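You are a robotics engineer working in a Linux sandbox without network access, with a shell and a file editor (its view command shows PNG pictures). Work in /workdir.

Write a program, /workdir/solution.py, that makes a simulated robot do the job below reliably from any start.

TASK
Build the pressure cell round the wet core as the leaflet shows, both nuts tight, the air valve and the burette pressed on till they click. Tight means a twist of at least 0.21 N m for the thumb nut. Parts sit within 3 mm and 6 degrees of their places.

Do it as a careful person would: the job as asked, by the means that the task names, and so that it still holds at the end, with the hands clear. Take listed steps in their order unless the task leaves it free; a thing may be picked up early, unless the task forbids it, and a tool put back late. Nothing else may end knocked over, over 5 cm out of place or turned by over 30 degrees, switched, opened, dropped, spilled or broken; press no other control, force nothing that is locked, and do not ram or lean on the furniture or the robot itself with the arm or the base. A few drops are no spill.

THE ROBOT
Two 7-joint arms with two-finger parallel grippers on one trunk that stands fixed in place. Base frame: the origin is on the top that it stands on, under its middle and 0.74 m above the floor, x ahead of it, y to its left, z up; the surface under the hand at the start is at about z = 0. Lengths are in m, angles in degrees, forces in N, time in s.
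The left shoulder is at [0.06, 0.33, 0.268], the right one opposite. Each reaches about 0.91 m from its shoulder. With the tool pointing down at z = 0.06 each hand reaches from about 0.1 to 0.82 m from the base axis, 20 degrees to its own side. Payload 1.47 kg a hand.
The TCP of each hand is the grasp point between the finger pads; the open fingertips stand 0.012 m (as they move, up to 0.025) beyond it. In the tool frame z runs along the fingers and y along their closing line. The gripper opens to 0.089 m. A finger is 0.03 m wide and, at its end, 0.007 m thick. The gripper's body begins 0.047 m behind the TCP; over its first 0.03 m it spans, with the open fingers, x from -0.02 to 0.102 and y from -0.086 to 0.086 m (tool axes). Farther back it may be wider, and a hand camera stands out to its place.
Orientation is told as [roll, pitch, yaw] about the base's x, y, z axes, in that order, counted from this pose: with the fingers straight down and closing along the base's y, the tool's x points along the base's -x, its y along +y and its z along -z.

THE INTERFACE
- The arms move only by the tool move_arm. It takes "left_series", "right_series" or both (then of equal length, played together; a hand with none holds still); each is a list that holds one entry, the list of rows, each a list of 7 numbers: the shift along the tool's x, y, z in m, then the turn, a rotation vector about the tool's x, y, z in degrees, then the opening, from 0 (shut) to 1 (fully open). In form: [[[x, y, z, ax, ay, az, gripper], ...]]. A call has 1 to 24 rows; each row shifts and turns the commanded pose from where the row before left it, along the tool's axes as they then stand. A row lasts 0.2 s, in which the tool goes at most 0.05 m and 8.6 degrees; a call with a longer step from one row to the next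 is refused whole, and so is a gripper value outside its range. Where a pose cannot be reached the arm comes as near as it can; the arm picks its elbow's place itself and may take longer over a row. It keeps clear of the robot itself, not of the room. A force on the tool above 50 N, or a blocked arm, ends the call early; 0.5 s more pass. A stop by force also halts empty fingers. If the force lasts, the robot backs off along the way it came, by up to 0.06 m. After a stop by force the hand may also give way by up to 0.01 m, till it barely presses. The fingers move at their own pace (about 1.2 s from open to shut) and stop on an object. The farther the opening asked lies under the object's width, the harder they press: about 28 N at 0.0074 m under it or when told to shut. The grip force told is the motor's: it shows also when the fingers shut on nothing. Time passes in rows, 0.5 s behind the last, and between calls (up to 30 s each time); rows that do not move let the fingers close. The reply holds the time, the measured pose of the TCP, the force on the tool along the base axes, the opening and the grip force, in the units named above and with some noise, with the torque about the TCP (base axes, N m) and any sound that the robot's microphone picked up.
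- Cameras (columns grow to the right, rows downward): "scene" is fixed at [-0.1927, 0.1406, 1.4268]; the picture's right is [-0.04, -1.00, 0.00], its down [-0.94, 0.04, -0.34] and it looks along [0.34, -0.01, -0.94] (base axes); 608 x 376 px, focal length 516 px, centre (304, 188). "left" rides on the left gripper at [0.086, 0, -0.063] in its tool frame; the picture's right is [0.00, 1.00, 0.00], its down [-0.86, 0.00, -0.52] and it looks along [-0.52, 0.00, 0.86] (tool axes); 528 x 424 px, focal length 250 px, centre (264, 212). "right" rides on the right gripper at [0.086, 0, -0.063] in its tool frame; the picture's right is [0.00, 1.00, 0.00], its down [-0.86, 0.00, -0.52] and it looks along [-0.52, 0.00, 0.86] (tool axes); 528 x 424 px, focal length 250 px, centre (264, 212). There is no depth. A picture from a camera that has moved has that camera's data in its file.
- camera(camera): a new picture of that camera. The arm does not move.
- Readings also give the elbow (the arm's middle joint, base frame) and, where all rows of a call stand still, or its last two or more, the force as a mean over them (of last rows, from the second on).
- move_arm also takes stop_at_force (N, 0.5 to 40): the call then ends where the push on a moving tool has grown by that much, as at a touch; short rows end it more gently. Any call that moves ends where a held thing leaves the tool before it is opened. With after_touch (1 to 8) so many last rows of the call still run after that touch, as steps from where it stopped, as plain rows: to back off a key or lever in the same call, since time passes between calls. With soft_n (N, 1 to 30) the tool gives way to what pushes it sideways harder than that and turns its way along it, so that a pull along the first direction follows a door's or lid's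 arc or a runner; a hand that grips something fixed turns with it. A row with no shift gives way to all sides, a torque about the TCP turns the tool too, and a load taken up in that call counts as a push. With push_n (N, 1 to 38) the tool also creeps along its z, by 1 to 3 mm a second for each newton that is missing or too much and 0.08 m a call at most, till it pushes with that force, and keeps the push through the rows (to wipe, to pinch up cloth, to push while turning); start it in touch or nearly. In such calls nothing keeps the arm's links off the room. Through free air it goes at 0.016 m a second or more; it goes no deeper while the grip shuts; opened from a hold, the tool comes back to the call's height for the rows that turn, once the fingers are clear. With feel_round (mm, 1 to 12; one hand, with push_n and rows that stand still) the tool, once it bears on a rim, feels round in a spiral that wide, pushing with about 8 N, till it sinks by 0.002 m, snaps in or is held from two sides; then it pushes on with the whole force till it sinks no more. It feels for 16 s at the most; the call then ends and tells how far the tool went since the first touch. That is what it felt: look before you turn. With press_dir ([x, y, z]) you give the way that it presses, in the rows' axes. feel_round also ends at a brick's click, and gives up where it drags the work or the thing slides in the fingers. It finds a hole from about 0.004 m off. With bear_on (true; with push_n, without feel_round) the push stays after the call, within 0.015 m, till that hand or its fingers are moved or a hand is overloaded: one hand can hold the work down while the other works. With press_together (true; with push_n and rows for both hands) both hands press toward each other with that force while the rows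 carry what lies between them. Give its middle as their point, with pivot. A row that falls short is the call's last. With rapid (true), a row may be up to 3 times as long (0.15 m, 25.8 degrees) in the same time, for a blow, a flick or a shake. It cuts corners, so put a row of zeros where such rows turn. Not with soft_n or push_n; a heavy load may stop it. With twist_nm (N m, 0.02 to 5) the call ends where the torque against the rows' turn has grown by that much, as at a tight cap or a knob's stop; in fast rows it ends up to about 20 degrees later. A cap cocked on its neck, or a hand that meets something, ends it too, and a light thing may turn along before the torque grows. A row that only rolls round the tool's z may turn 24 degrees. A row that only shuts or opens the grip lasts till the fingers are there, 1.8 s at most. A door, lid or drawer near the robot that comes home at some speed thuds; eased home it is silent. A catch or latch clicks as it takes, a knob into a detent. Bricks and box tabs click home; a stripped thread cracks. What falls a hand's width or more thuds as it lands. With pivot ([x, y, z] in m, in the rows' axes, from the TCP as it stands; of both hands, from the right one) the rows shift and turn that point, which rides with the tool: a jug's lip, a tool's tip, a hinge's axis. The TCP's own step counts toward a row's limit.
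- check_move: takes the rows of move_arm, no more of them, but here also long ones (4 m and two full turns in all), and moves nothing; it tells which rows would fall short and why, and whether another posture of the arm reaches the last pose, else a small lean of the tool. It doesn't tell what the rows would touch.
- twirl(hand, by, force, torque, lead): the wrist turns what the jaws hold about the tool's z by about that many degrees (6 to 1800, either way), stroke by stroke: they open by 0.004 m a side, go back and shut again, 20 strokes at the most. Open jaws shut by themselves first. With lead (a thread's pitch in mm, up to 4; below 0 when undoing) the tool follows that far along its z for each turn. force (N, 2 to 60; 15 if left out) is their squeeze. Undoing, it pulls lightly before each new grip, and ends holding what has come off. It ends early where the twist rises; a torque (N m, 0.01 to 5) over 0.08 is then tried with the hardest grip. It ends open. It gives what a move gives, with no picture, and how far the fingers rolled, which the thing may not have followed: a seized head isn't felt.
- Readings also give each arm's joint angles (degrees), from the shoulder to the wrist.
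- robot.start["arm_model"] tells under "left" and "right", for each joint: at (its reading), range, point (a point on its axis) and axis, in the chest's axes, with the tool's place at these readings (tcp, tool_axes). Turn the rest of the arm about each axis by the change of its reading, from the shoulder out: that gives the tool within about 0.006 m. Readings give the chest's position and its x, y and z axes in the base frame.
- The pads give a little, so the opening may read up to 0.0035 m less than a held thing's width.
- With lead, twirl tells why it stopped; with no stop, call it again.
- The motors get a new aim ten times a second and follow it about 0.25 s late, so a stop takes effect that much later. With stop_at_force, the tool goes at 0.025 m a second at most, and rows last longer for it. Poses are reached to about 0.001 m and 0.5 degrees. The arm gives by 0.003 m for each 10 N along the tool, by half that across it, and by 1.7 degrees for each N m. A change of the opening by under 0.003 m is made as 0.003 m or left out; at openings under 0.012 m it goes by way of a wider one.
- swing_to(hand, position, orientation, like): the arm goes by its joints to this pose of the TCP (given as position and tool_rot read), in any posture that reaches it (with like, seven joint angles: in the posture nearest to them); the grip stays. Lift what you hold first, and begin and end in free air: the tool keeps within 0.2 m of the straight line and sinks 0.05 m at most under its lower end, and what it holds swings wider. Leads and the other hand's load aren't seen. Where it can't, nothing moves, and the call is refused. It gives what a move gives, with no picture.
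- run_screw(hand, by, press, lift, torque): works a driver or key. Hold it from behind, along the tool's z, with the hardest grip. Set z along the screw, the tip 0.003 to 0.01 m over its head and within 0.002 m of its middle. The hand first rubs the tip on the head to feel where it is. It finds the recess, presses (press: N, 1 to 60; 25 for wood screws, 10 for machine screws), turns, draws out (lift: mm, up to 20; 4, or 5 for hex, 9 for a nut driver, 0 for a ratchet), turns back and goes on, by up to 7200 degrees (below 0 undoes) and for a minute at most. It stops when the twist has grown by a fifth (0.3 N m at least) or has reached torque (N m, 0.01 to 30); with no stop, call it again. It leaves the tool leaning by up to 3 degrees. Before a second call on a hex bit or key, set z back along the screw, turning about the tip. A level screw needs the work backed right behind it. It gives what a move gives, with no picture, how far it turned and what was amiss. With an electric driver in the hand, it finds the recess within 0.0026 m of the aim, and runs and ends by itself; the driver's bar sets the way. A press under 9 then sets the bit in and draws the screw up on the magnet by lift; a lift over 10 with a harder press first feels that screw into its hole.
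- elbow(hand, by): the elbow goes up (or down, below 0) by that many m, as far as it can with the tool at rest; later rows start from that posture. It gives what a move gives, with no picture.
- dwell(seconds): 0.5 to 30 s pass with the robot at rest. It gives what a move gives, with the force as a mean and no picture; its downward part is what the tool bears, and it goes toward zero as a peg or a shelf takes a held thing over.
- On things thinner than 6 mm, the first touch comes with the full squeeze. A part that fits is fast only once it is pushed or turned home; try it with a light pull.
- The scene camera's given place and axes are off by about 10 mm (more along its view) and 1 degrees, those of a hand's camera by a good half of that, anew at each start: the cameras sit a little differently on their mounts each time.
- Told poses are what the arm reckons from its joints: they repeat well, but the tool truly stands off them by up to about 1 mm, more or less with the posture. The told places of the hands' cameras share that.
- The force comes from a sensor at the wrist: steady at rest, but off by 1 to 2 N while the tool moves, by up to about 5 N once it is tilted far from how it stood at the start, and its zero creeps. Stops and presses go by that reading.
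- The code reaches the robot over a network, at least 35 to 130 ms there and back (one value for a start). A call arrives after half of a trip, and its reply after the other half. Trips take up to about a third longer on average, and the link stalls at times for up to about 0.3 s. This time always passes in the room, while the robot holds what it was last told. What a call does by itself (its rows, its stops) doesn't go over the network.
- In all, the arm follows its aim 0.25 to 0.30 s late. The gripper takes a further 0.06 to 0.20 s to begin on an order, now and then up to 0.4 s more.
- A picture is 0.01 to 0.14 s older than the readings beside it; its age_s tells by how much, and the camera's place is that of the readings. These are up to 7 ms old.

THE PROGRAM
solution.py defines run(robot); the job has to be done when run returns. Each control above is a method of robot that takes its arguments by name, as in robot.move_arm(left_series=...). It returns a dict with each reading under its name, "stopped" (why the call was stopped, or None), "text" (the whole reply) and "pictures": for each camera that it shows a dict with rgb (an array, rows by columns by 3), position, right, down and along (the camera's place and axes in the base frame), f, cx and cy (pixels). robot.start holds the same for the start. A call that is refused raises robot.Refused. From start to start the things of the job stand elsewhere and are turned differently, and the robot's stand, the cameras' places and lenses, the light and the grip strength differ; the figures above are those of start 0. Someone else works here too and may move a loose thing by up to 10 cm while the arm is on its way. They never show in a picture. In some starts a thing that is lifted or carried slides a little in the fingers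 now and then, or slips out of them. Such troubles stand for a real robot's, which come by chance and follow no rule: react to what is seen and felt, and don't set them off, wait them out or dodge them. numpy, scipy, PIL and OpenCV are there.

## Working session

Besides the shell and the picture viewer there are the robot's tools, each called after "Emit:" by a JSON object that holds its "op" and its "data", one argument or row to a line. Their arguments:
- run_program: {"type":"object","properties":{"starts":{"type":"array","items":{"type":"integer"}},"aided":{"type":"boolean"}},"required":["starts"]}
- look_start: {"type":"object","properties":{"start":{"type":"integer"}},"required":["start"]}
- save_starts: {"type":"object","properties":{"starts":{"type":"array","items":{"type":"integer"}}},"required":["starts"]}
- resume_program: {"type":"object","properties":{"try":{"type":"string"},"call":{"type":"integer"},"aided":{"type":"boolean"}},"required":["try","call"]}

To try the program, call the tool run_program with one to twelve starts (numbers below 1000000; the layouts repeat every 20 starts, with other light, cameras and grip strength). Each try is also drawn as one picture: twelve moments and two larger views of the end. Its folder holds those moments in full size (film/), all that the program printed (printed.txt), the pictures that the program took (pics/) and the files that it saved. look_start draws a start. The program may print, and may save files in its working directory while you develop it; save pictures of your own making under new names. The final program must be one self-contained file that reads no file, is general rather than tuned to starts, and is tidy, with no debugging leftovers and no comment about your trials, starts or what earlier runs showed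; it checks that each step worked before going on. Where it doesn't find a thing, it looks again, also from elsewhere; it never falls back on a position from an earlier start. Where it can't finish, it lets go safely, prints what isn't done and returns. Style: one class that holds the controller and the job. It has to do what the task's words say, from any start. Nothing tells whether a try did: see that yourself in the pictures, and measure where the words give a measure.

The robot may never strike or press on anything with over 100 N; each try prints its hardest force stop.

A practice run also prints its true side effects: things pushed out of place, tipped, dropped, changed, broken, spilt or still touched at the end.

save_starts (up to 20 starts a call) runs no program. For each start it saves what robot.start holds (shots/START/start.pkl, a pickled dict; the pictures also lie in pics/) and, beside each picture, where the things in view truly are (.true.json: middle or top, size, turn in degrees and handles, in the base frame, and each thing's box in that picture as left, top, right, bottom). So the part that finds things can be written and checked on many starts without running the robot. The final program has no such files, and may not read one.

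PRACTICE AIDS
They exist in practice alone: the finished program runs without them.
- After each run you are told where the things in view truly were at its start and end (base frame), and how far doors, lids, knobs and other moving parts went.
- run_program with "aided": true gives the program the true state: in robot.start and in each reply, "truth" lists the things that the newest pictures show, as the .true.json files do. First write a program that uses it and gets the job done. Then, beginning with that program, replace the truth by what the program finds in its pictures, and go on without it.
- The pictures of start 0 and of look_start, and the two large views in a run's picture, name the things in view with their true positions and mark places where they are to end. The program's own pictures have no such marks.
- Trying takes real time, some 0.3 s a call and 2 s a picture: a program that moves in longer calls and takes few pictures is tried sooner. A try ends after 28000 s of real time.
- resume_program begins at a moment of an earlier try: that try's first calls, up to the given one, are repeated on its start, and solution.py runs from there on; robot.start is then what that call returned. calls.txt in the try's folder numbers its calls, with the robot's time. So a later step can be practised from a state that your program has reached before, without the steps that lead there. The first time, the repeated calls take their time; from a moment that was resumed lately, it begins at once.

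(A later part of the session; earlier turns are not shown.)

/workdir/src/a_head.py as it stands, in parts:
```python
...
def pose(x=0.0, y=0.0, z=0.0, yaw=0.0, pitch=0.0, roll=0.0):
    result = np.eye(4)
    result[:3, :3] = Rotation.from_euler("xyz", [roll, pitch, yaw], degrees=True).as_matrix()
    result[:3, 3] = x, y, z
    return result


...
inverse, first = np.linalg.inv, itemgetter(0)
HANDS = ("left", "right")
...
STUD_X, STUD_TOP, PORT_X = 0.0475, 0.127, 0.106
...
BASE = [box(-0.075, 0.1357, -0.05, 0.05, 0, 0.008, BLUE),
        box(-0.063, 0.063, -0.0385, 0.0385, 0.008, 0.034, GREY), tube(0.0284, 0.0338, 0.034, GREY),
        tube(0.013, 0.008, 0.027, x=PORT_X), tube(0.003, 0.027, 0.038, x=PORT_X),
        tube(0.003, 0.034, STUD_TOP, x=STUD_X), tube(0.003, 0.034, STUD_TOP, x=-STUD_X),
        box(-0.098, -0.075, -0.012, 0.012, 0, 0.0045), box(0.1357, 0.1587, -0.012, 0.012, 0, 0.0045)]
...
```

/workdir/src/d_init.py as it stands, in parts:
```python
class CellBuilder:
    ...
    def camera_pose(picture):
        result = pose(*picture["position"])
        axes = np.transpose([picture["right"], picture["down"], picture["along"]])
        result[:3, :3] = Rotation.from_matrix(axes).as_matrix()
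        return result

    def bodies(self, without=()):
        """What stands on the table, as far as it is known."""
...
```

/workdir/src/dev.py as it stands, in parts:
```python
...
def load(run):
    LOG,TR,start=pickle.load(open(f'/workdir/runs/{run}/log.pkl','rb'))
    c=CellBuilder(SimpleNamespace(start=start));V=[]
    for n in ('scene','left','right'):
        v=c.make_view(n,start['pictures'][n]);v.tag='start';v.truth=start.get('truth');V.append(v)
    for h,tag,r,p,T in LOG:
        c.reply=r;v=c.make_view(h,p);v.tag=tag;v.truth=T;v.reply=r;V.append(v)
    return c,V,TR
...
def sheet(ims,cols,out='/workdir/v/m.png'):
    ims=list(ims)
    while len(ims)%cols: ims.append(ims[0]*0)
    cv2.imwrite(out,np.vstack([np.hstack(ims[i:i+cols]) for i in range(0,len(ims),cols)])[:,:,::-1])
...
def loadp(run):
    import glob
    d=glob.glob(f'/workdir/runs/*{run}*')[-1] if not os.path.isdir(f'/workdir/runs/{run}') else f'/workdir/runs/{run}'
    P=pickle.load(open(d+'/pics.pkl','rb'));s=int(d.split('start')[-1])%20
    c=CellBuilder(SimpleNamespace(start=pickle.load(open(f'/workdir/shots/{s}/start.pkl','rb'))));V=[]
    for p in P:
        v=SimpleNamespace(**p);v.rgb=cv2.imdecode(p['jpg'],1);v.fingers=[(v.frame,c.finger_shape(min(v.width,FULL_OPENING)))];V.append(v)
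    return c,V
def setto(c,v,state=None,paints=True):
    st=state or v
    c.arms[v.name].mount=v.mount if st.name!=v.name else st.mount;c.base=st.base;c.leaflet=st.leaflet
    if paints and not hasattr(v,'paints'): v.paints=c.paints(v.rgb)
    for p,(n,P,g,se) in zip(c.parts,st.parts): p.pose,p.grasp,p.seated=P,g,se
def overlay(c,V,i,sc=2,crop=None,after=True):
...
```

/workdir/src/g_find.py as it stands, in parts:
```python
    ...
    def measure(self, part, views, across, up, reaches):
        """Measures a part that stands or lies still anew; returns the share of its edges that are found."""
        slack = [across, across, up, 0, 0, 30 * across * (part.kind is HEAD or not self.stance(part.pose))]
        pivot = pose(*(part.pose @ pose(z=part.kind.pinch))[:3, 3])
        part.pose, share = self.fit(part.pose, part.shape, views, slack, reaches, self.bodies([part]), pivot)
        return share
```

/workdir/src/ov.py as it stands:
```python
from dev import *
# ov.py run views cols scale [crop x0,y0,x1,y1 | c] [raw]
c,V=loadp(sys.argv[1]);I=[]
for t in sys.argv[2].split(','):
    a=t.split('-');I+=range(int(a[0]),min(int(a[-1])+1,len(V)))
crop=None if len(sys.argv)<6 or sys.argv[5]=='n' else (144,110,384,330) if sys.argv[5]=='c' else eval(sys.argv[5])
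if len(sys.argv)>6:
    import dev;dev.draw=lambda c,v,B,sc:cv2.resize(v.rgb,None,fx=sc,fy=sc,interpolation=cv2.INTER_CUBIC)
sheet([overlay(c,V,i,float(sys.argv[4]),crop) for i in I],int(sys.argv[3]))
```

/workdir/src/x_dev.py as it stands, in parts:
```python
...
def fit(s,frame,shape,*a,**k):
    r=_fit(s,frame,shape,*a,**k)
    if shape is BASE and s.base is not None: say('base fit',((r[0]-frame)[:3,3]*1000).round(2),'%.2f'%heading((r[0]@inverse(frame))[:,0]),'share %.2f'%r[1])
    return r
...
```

```bash
cd /workdir/src; cat > t15.py <<'E'
from dev import *
import json,glob
c,V=loadp('019_start60');J=[json.load(open(f)) for f in sorted(glob.glob('/workdir/runs/019_start60/pics/*.json')) if 'true' not in f and not os.path.basename(f).startswith('000')]
print(len(V),len(J))
def six(T): return np.r_[T[:3,3]*1000,Rotation.from_matrix(T[:3,:3]).as_rotvec(degrees=True)].round(2)
B0=pose(0.4135,0.1808,0,-135.1)
c2,V2=loadp('018_start60');M={h:[v.mount for v in V2 if v.name==h][-1] for h in HANDS};M0={h:V[0].mount if h=='left' else V[-1].mount for h in HANDS}
for v,j in zip(V,J): v.told=c.camera_pose(j);v.f0=v.frame;v.f1=v.told@inverse(M0[v.name])
print(np.std([six(inverse(v.f0)@v.f1) for v in V[:16]],0),np.mean([six(inverse(v.f0)@v.f1) for v in V[:16]],0))
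for h in HANDS:
  print(h,'old',six(inverse(M0[h])@M[h]))
  for mode in ('f0','f1'):
   for sel in (slice(0,None,2),slice(1,None,2)):
    c.arms[h].mount=M[h];W=[v for v in V if v.name==h][sel]
    for v in W: v.frame=getattr(v,mode)
    B,sh=c.fit(B0,BASE,W,[.01,.01,0,.002,.002,.05],(6,4,3,3,2,2,2),calibrate=True)
    m=c.arms[h].mount;P=inverse(m)@M[h]
    res=[six(inverse(B)@c.fit(B,BASE,[v],[.003,.003,.003,.01,.01,.01],(3,2,2,2),pivot=B@pose(z=0.08))[0]@pose(z=0.08))-[0,0,80,0,0,0] for v in W]
    print(mode,six(inverse(M0[h])@m),'tcp was',(m@inverse(M[h])@[0,0,0.02,1])[:3]*1000,B[:2,3],round(sh,2),np.std(res,0).round(2))
  print(np.array(res))
E
python t15.py
```

```text
32 32
[0.5687 0.4179 0.1528 0.0385 0.0609 0.0285] [-0.2638 -0.6044  0.2125 -0.0387 -0.0325  0.01  ]
left old [-2.87  1.5  -0.54  0.36  0.62  0.08]
f0 [ 0.12  2.21 -1.63  0.29  0.07  0.13] tcp was [-0.1744  1.8373 18.602 ] [0.4128 0.1811] 0.9 [0.36 0.47 0.6  0.29 0.16 0.06]
f0 [ 0.08  2.36 -1.61  0.31  0.09  0.09] tcp was [-0.2799  1.8649 18.568 ] [0.4128 0.181 ] 0.89 [0.35 0.41 0.6  0.29 0.17 0.04]
f1 [ 0.86  2.2  -1.97  0.33  0.03  0.05] tcp was [ 0.0793  2.5524 18.3773] [0.4128 0.1815] 0.9 [0.31 0.45 0.56 0.28 0.17 0.04]
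f1 [ 0.93  2.1  -1.9   0.31  0.02  0.06] tcp was [ 0.096   2.5841 18.4604] [0.4128 0.1814] 0.9 [0.3  0.47 0.54 0.27 0.16 0.04]
[[-0.11 -0.6  -0.79  0.19 -0.03 -0.02]
 [ 0.54 -0.39  0.66  0.28  0.27  0.06]
 [-0.03  0.68 -0.02 -0.33 -0.25 -0.08]
 [ 0.33  0.69 -1.24 -0.24  0.02  0.03]
 [-0.52  0.36 -0.38 -0.49 -0.27  0.04]
 [-0.14  0.04 -0.31  0.06 -0.09 -0.01]
 [-0.07 -0.42  0.03  0.28 -0.08  0.02]
 [-0.15  0.12 -0.05 -0.02 -0.06 -0.  ]]
right old [ -3.57   3.68 -15.86   0.01   0.18   0.03]
f0 [ -3.07   2.49 -15.61  -0.19   0.07   0.22] tcp was [ 0.5248  0.1694 20.5066] [0.4149 0.1808] 0.93 [0.18 0.7  0.46 0.12 0.08 0.03]
f0 [ -3.33   2.84 -15.61  -0.11   0.11   0.25] tcp was [ 0.3613 -0.0113 20.4421] [0.4149 0.1807] 0.93 [0.2  0.54 0.56 0.14 0.09 0.04]
f1 [ -3.45   3.32 -15.45  -0.18   0.11   0.22] tcp was [-0.2484 -0.1166 20.2297] [0.4151 0.1804] 0.92 [0.09 0.63 0.57 0.15 0.07 0.03]
f1 [ -3.48   3.23 -15.47  -0.2    0.1    0.27] tcp was [-0.191  -0.1857 20.2356] [0.4151 0.1804] 0.92 [0.1  0.63 0.53 0.15 0.06 0.03]
[[ 0.08 -0.03  0.    0.02 -0.06  0.01]
 [-0.04 -0.72 -1.38 -0.13  0.07 -0.04]
 [-0.04  1.51 -1.    0.07  0.06 -0.03]
 [ 0.02  0.37  0.32 -0.17  0.04  0.03]
 [-0.21  0.19 -0.28 -0.31 -0.11  0.03]
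 [ 0.13  0.01 -0.33  0.07 -0.03 -0.01]
 [-0.14 -0.17  0.09  0.19  0.06  0.05]
 [-0.09 -0.47 -0.49 -0.01  0.03 -0.03]]
```

```bash
cd /workdir/src; cat > t16.py <<'E'
from dev import *
c,V=loadp('019_start60');B0=pose(0.4135,0.1808,0,-135.1)
c2,V2=loadp('018_start60');M={h:[v.mount for v in V2 if v.name==h][-1] for h in HANDS};N={}
for h in HANDS:
  for sel in ([0,2,4,6,8,10,12,14],[0,6,8,10,12,14]):
    c.arms[h].mount=M[h];W=[v for v in V if v.name==h];W=[W[i] for i in sel]
    B,sh=c.fit(B0,BASE,W,[.01,.01,0,.002,.002,.05],(6,4,3,3,2,2,2),calibrate=True);N[h]=c.arms[h].mount;print(h,N[h][:3,3],N[h][:3,2],B[:3,3],B[:3,2])
for i,v in enumerate(V2):
    if v.ctx.endswith('pick'):
        k=[j for j,(a,b) in enumerate(zip(v.parts,V2[i+1].parts)) if b[2] is not None][0]
        for MM in (M,N):
            setto(c2,v,paints=False);c2.arms[v.name].mount=MM[v.name];p=c2.parts[k];out=[]
            for W in (V2[i-3:i-1],V2[i-2:i],V2[i-3:i]):
                p.pose=v.parts[k][1].copy();p.pose[2,3]=0;c2.measure(p,W,0.003,0.001,(7,5,3,2));out.append((inverse(v.frame)@p.pose)[:3,3]*1000*[1,1,0]+[0,0,p.pose[2,3]*1000])
            sh=c2.measure(p,[v],0.003,0,(7,5,3,2,2));print(p.kind.name[-6:],np.round(out,1).tolist(),((inverse(v.frame)@p.pose)[:2,3]*1000).round(2),round(sh,2))
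for i,v in enumerate(V2):
    if v.ctx.endswith('insert') and V2[i-1].ctx.endswith('insert'):
        k=[j for j,b in enumerate(v.parts) if b[2] is not None][0];setto(c2,v,paints=False);p=c2.parts[k];c2.arms[v.name].mount=N[v.name]
        for w in V2[i-1:i+1]: w.fingers.append((w.frame@p.grasp,p.shape))
        seat=v.frame@p.grasp;loc=(inverse(v.base)@seat)[:3,3];loc=np.array([round(loc[0]/STUD_X)*STUD_X,0,loc[2]]);piv=v.base@pose(*loc);out=[]
        for W,zs in ((V2[i-1:i+1],.001),(V2[i:i+1],.001),(V2[i:i+1],0),(V2[i-1:i],0)):
            F,sh=c2.fit(v.base,BASE,W,[.002,.002,zs,.001,.001,.005],(6,4,3,2,2),c2.bodies(),piv);out.append([*((inverse(v.frame)@(F@pose(*loc)-piv))[:3,3]*1000).round(1),round(sh,2)])
        print(p.kind.name[-6:],np.array(out).tolist())
E
python t16.py
```

```text
left [ 0.0854  0.0008 -0.0665] [-0.5124 -0.0002  0.8588] [ 0.4128  0.1811 -0.    ] [ 0.0013 -0.0007  1.    ]
left [ 0.0857  0.0007 -0.0665] [-0.5138  0.0008  0.8579] [0.4127 0.1813 0.    ] [0.0012 0.0001 1.    ]
right [ 0.0912 -0.0032 -0.0781] [-0.52    0.      0.8542] [ 0.4149  0.1808 -0.    ] [-0.0009 -0.0016  1.    ]
right [ 0.0916 -0.003  -0.0781] [-0.5214 -0.0004  0.8533] [ 0.4149  0.1808 -0.    ] [-0.0005 -0.0011  1.    ]
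s disc [[0.1, 0.9, -0.2], [-0.1, 0.9, 0.7], [-0.0, 0.9, 0.7]] [-0.7  -0.21] 0.77
s disc [[0.3, 1.0, -0.5], [0.5, 1.2, 0.4], [0.5, 1.1, 0.2]] [-0.18  0.08] 0.67
sleeve [[0.2, 27.6, -0.7], [0.4, 26.9, 0.2], [0.4, 27.0, 0.2]] [-0.18 24.64] 0.68
sleeve [[-0.3, 29.0, -0.2], [0.2, 28.9, 1.2], [0.2, 28.9, 1.1]] [-0.33 26.77] 0.73
t core [[-0.3, 0.2, -0.8], [0.2, -0.2, 0.4], [0.2, -0.2, 0.3]] [ 0.17 -2.25] 0.74
t core [[-0.6, 1.8, 0.2], [-0.0, 1.8, 1.7], [-0.1, 1.8, 1.6]] [0.03 0.05] 0.71
collar [[1.0, 24.3, -1.7], [1.2, 24.0, -0.5], [1.2, 24.0, -0.6]] [ 0.51 21.31] 0.78
collar [[0.5, 25.6, -0.9], [1.2, 25.9, 0.6], [1.1, 25.9, 0.6]] [ 0.45 23.33] 0.76
l head [[0.5, 1.3, -1.0], [0.5, 0.6, -0.2], [0.4, 0.8, -0.4]] [-0.06 -2.05] 0.72
l head [[0.0, 2.5, 0.1], [0.5, 2.4, 1.2], [0.4, 2.4, 1.1]] [ 0.06 -0.02] 0.72
spacer [[-15.9, -0.3, 0.1], [-15.8, -0.6, 0.3], [-15.8, -0.5, 0.2]] [-15.84  -1.78] 0.59
spacer [[-16.9, 1.0, 0.1], [-16.8, 1.2, 0.3], [-16.8, 1.2, 0.2]] [-16.83  -0.2 ] 0.72
spacer [[0.2, -0.3, -0.1], [0.3, -0.7, 0.7], [0.2, -0.6, 0.6]] [ 0.28 -2.35] 0.77
spacer [[-0.6, 1.0, 0.1], [-0.4, 1.2, 1.4], [-0.3, 1.2, 1.5]] [-0.39 -0.  ] 0.76
mb nut [[1.0, -0.3, -0.4], [0.3, -0.9, -0.4], [0.4, -0.9, -0.4]] [ 0.33 -2.11] 0.9
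mb nut [[0.2, 0.9, -0.1], [-0.2, 1.0, 0.6], [0.2, 1.0, 0.9]] [0.03 0.03] 0.93
mb nut [[0.8, 1.1, -0.4], [0.0, 0.7, -0.0], [0.1, 0.7, 0.1]] [-0.15 -2.07] 0.97
mb nut [[-0.1, 2.5, -0.2], [-0.4, 2.6, 1.0], [-0.1, 2.6, 1.2]] [-0.47  0.05] 0.96
s disc [[0.5, 0.5, -0.4, 0.85], [0.5, 0.4, -0.6, 0.82], [0.3, 0.4, 0.0, 0.84], [0.6, 0.8, 0.0, 0.9]]
sleeve [[-1.3, 0.3, -0.9, 0.84], [-1.3, 0.5, -0.8, 0.88], [-1.5, 0.6, -0.1, 0.81], [-1.4, -0.1, -0.1, 0.92]]
t core [[-1.1, -0.9, -0.5, 0.9], [-1.0, -0.8, -0.4, 0.84], [-1.1, -0.8, -0.0, 0.88], [-1.6, -1.0, -0.0, 0.95]]
collar [[-0.9, 0.5, -0.2, 0.86], [-0.9, 0.5, -0.3, 0.85], [-1.0, 0.5, 0.0, 0.82], [-0.9, 0.6, 0.0, 0.91]]
l head [[0.2, 1.1, 0.1, 0.92], [0.1, 1.0, 0.0, 0.94], [0.1, 1.0, 0.0, 0.93], [0.4, 1.1, 0.0, 0.93]]
spacer [[-0.7, 1.1, -0.7, 0.94], [-0.8, 1.0, -1.0, 0.96], [-0.9, 1.1, -0.8, 0.96], [-0.6, 1.1, -0.5, 0.95]]
spacer [[1.5, 0.6, -0.0, 0.88], [1.6, 0.6, 0.0, 0.91], [1.6, 0.7, 0.0, 0.91], [1.3, 0.5, 0.0, 0.86]]
mb nut [[0.4, 0.6, -0.3, 0.9], [0.4, 0.6, -0.3, 0.91], [0.3, 0.6, 0.0, 0.91], [0.1, 0.7, 0.0, 0.89]]
mb nut [[1.3, 0.6, -0.1, 0.92], [1.5, 0.6, 0.0, 0.92], [1.5, 0.6, -0.0, 0.92], [1.1, 0.7, -0.0, 0.92]]
```

```bash
cd /workdir; cut -c1-250 runs/018_start63/trace.txt | grep -v "REFUSED\|> find_parts\|> pick\|> approach\|< \|> release\|> deliver\|FAILED" | cut -c3- | grep -B12 -A3 "Traceback"; grep -h "feel_round'" runs/018*/trace.txt | cut -c150-400; cd src; python ov.py 018_start63 '35-38' 4 1.8 c
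```

```text
{'stopped': 'stopped in row 2 (left hand): it sank and bears again, or is held from two sides; the commanded pose is now the measured one', 'the left tool went since the first touch': '[-0.0023, 0.0003, -0.006]'}
stopped': 'stopped in row 2 (left hand): it sank and bears again, or is held from two sides; the commanded pose is now the measured one', 'the left tool went since the first touch': '[-0.001, 0.0019, -0.007]'}
'stopped': 'stopped in row 2 (left hand): it sank and bears again, or is held from two sides; the commanded pose is now the measured one', 'the left tool went since the first touch': '[-0.0026, -0.0008, -0.0078]'}
{'stopped': 'stopped in row 2 (left hand): it sank and bears again, or is held from two sides; the commanded pose is now the measured one', 'the left tool went since the first touch': '[-0.0022, 0.0022, -0.0049]'}
 {'stopped': 'stopped in row 2 (left hand): it sank and bears again, or is held from two sides; the commanded pose is now the measured one', 'the left tool went since the first touch': '[-0.0024, 0.0006, -0.0074]'}
```

```bash
cd /workdir; cut -c1-220 runs/018_start63/trace.txt | grep -v "REFUSED\|> find_parts\|> pick\|> approach\|< \|> release\|> deliver\|FAILED" | cut -c3- | sed -n '16,85p'; cd src; python - <<'E'
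from dev import *
c,V=loadp('018_start63');n=len(V);sheet([overlay(c,V,i,1.0) for i in range(n-6,n)],3)
E
```

```text
   search ['spacer'] 15 (0.6387,P[ 0.2612 -0.1262  0.    ]/0)
 plan (porous disc,P[0.4142 0.1795 0.03  ]/0,set()) = (right,(300,0,0),[ 47  50   0  47   0  82 -73])
     measure (porous disc,(view13)) P[0.5215 0.1754 0.    ]/0 0.9747
     measure (porous disc,(view13,view14)) P[ 0.5218  0.1758 -0.0008]/0 0.9394
     #177 move_arm {'stop_at_force': 8} [0.5222, 0.1754, 0.026] [-0.1, 0.1, -60.2] w 0.0668 F [0.4, -0.8, -0.3] M [0.11, 0.05, 0.0] {}
     measure (porous disc,(view14,view15)) P[ 0.5218  0.1761 -0.0006]/0 0.7943
     #179 move_arm {'stop_at_force': 8} [0.5221, 0.1754, 0.0264] [-0.1, 0.1, -60.2] w 0.0668 F [0.3, -0.8, -0.4] M [0.12, 0.06, 0.0] {}
   measure (porous disc,(view16)) P[ 0.5228  0.1764 -0.0006]/0 0.7308
   > insert (right,porous disc,P[0.4142 0.1795 0.03  ]/0) t=156 #184
     load view17 shift [-0.29  0.12  0.  ] turn [-0.  0. -0.]
     load view18 shift [0.08 0.09 0.  ] turn [ 0.  0. -0.]
     base fit [-1.11  1.84 -0.76] 0.19 share 0.71
     settle (right,P[0.4138 0.1802 0.0634]/0) = P[-0.0001  0.     -0.0001]/0
     #189 move_arm {'stop_at_force': 4} [0.414, 0.1808, 0.0568] [-0.1, 0.1, 15.1] w 0.0532 F [0.2, -1.1, 0.1] M [0.15, 0.08, 0.01] {'stopped': 'stopped in row 5 (right hand): the force on t'}
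     proud 0.4 side [0.25 0.54]
     proud 0.4 side [0.25 0.54]
   match 0.83
   measure (porous disc,(view19)) P[0.4131 0.1815 0.0292]/0 0.9831
   sits (right,porous disc,P[0.4131 0.1814 0.0292]/0) = True
 install (seal sleeve,P[0.    0.    0.034]/0) t=164 #192
 plan (seal sleeve,P[0.4142 0.1795 0.034 ]/0,set()) = (left,(285,0,0),[-13  20   0  94   0  65  92])
     measure (seal sleeve,(view20)) P[0.6421 0.4661 0.    ]/0 0.8452
     measure (seal sleeve,(view20,view21)) P[0.6419 0.466  0.0012]/0 0.8756
     #200 move_arm {'stop_at_force': 8} [0.6169, 0.4591, 0.0339] [-0.1, 0.1, -74.8] w 0.0215 F [0.4, -0.4, -0.3] M [0.05, 0.06, 0.0] {}
     measure (seal sleeve,(view21,view22)) P[0.6418 0.4664 0.0027]/0 0.8346
     #202 move_arm {'stop_at_force': 8} [0.6166, 0.459, 0.0362] [-0.1, 0.1, -74.8] w 0.0215 F [0.2, -0.4, -0.4] M [0.07, 0.03, 0.0] {}
   measure (seal sleeve,(view23)) P[0.642  0.4662 0.0027]/0 0.8097
   > insert (left,seal sleeve,P[0.4142 0.1795 0.034 ]/0) t=184 #207
     load view24 shift [-0.03  0.   -0.  ] turn [ 0. -0. -0.]
     load view25 shift [ 0.08 -0.03  0.  ] turn [-0. -0.  0.]
     base fit [ 0.64 -0.62  1.09] 0.19 share 0.86
     settle (left,P[0.4012 0.2017 0.0778]/0) = P[-0.0001 -0.0003 -0.0003]/0
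     #214 move_arm {'stop_at_force': 4} [0.4016, 0.2017, 0.0748] [-0.2, 0.2, -149.7] w 0.0067 F [0.4, -0.3, 0.0] M [0.07, 0.08, 0.0] {'stopped': 'stopped in row 3 (left hand): the force on th'}
     proud 6.4 side [0.38 0.1 ]
     proud 6.4 side [0.38 0.1 ]
     > feel_round (left,10) t=193 #214
       #215 move_arm {'push_n': 10, 'feel_round': 3} [0.3999, 0.2036, 0.0694] [0.2, -0.4, -147.9] w 0.0067 F [0.5, -1.1, 0.4] M [0.06, 0.09, 0.01] {'stopped': 'stopped in row 2 (left hand): it sank and bears again, or 
     proud 1.2 side [-0.78  2.05]
   match 0.36
   measure (seal sleeve,(view26)) P[0.4142 0.1806 0.0351]/0 0.716
   sits (left,seal sleeve,P[0.4148 0.1789 0.0351]/0) = True
 install (wet core,P[0.    0.    0.041]/0) t=205 #218
 plan (wet core,P[0.4142 0.1795 0.041 ]/0,set()) = (left,(180,0,0),[ 4 28  0 81  0 71  4])
     measure (wet core,(view27)) P[0.667  0.2894 0.    ]/0 0.9143
     measure (wet core,(view27,view28)) P[0.6666 0.2897 0.0005]/0 0.7877
     #225 move_arm {'stop_at_force': 8} [0.667, 0.2896, 0.0457] [-0.1, 0.0, 179.9] w 0.0673 F [0.4, -0.4, -0.1] M [0.06, 0.05, 0.01] {}
     measure (wet core,(view28,view29)) P[0.6672 0.29   0.0025]/0 0.7871
     #227 move_arm {'stop_at_force': 8} [0.6682, 0.2899, 0.0483] [-0.1, 0.1, 179.9] w 0.0673 F [0.2, -0.6, -0.3] M [0.09, 0.02, 0.0] {}
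   measure (wet core,(view30)) P[0.6671 0.29   0.0025]/0 0.7403
   > insert (left,wet core,P[0.4142 0.1795 0.041 ]/0) t=224 #232
     load view31 shift [-0.03  0.02  0.  ] turn [-0.  0.  0.]
     load view32 shift [ 0.02 -0.02 -0.  ] turn [-0.  0. -0.]
     base fit [ 0.66 -0.44  0.92] 0.15 share 0.89
     settle (left,P[0.4158 0.1793 0.098 ]/0) = P[0.0003 0.0002 0.0003]/0
     #239 move_arm {'stop_at_force': 4} [0.4159, 0.1785, 0.096] [0.0, 0.0, -165.0] w 0.0532 F [-0.3, -1.0, -0.3] M [0.05, 0.09, -0.02] {'stopped': 'stopped in row 4 (left hand): the force on th'}
     proud 8.5 side [ 0.14 -0.72]
     proud 8.5 side [ 0.14 -0.72]
     > feel_round (left,10) t=231 #239
       #240 move_arm {'push_n': 10, 'feel_round': 3} [0.4137, 0.1795, 0.0887] [-0.3, 0.3, -162.0] w 0.0532 F [-0.2, -0.2, -0.9] M [0.08, 0.06, 0.0] {'stopped': 'stopped in row 2 (left hand): it sank and bears again, or
     proud 1.2 side [-1.9   0.53]
   match 0.80
   measure (wet core,(view33)) P[0.413  0.1789 0.0419]/0 0.9565
   sits (left,wet core,P[0.4149 0.1791 0.0419]/0) = True
 install (seal collar,P[0.     0.     0.0825]/0) t=246 #243
 plan (seal collar,P[0.4142 0.1795 0.0825]/0,set()) = (left,(210,-20,0),[-22 -12   0 132   3  80   7])
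     measure (seal collar,(view34)) P[0.3717 0.4218 0.    ]/0 0.8502
     measure (seal collar,(view34,view35)) P[0.371  0.4219 0.0003]/0 0.8003
     #250 move_arm {'stop_at_force': 8} [0.3561, 0.4403, 0.0382] [-0.1, -20.0, -150.0] w 0.0275 F [0.2, -0.4, 0.0] M [0.06, 0.02, -0.03] {}
     measure (seal collar,(view35,view36)) P[0.3712 0.4225 0.0014]/0 0.8816
     #252 move_arm {'stop_at_force': 8} [0.3564, 0.4401, 0.0389] [-0.1, -20.0, -150.0] w 0.0275 F [0.1, -0.6, 0.1] M [0.09, 0.0, -0.03] {}
```

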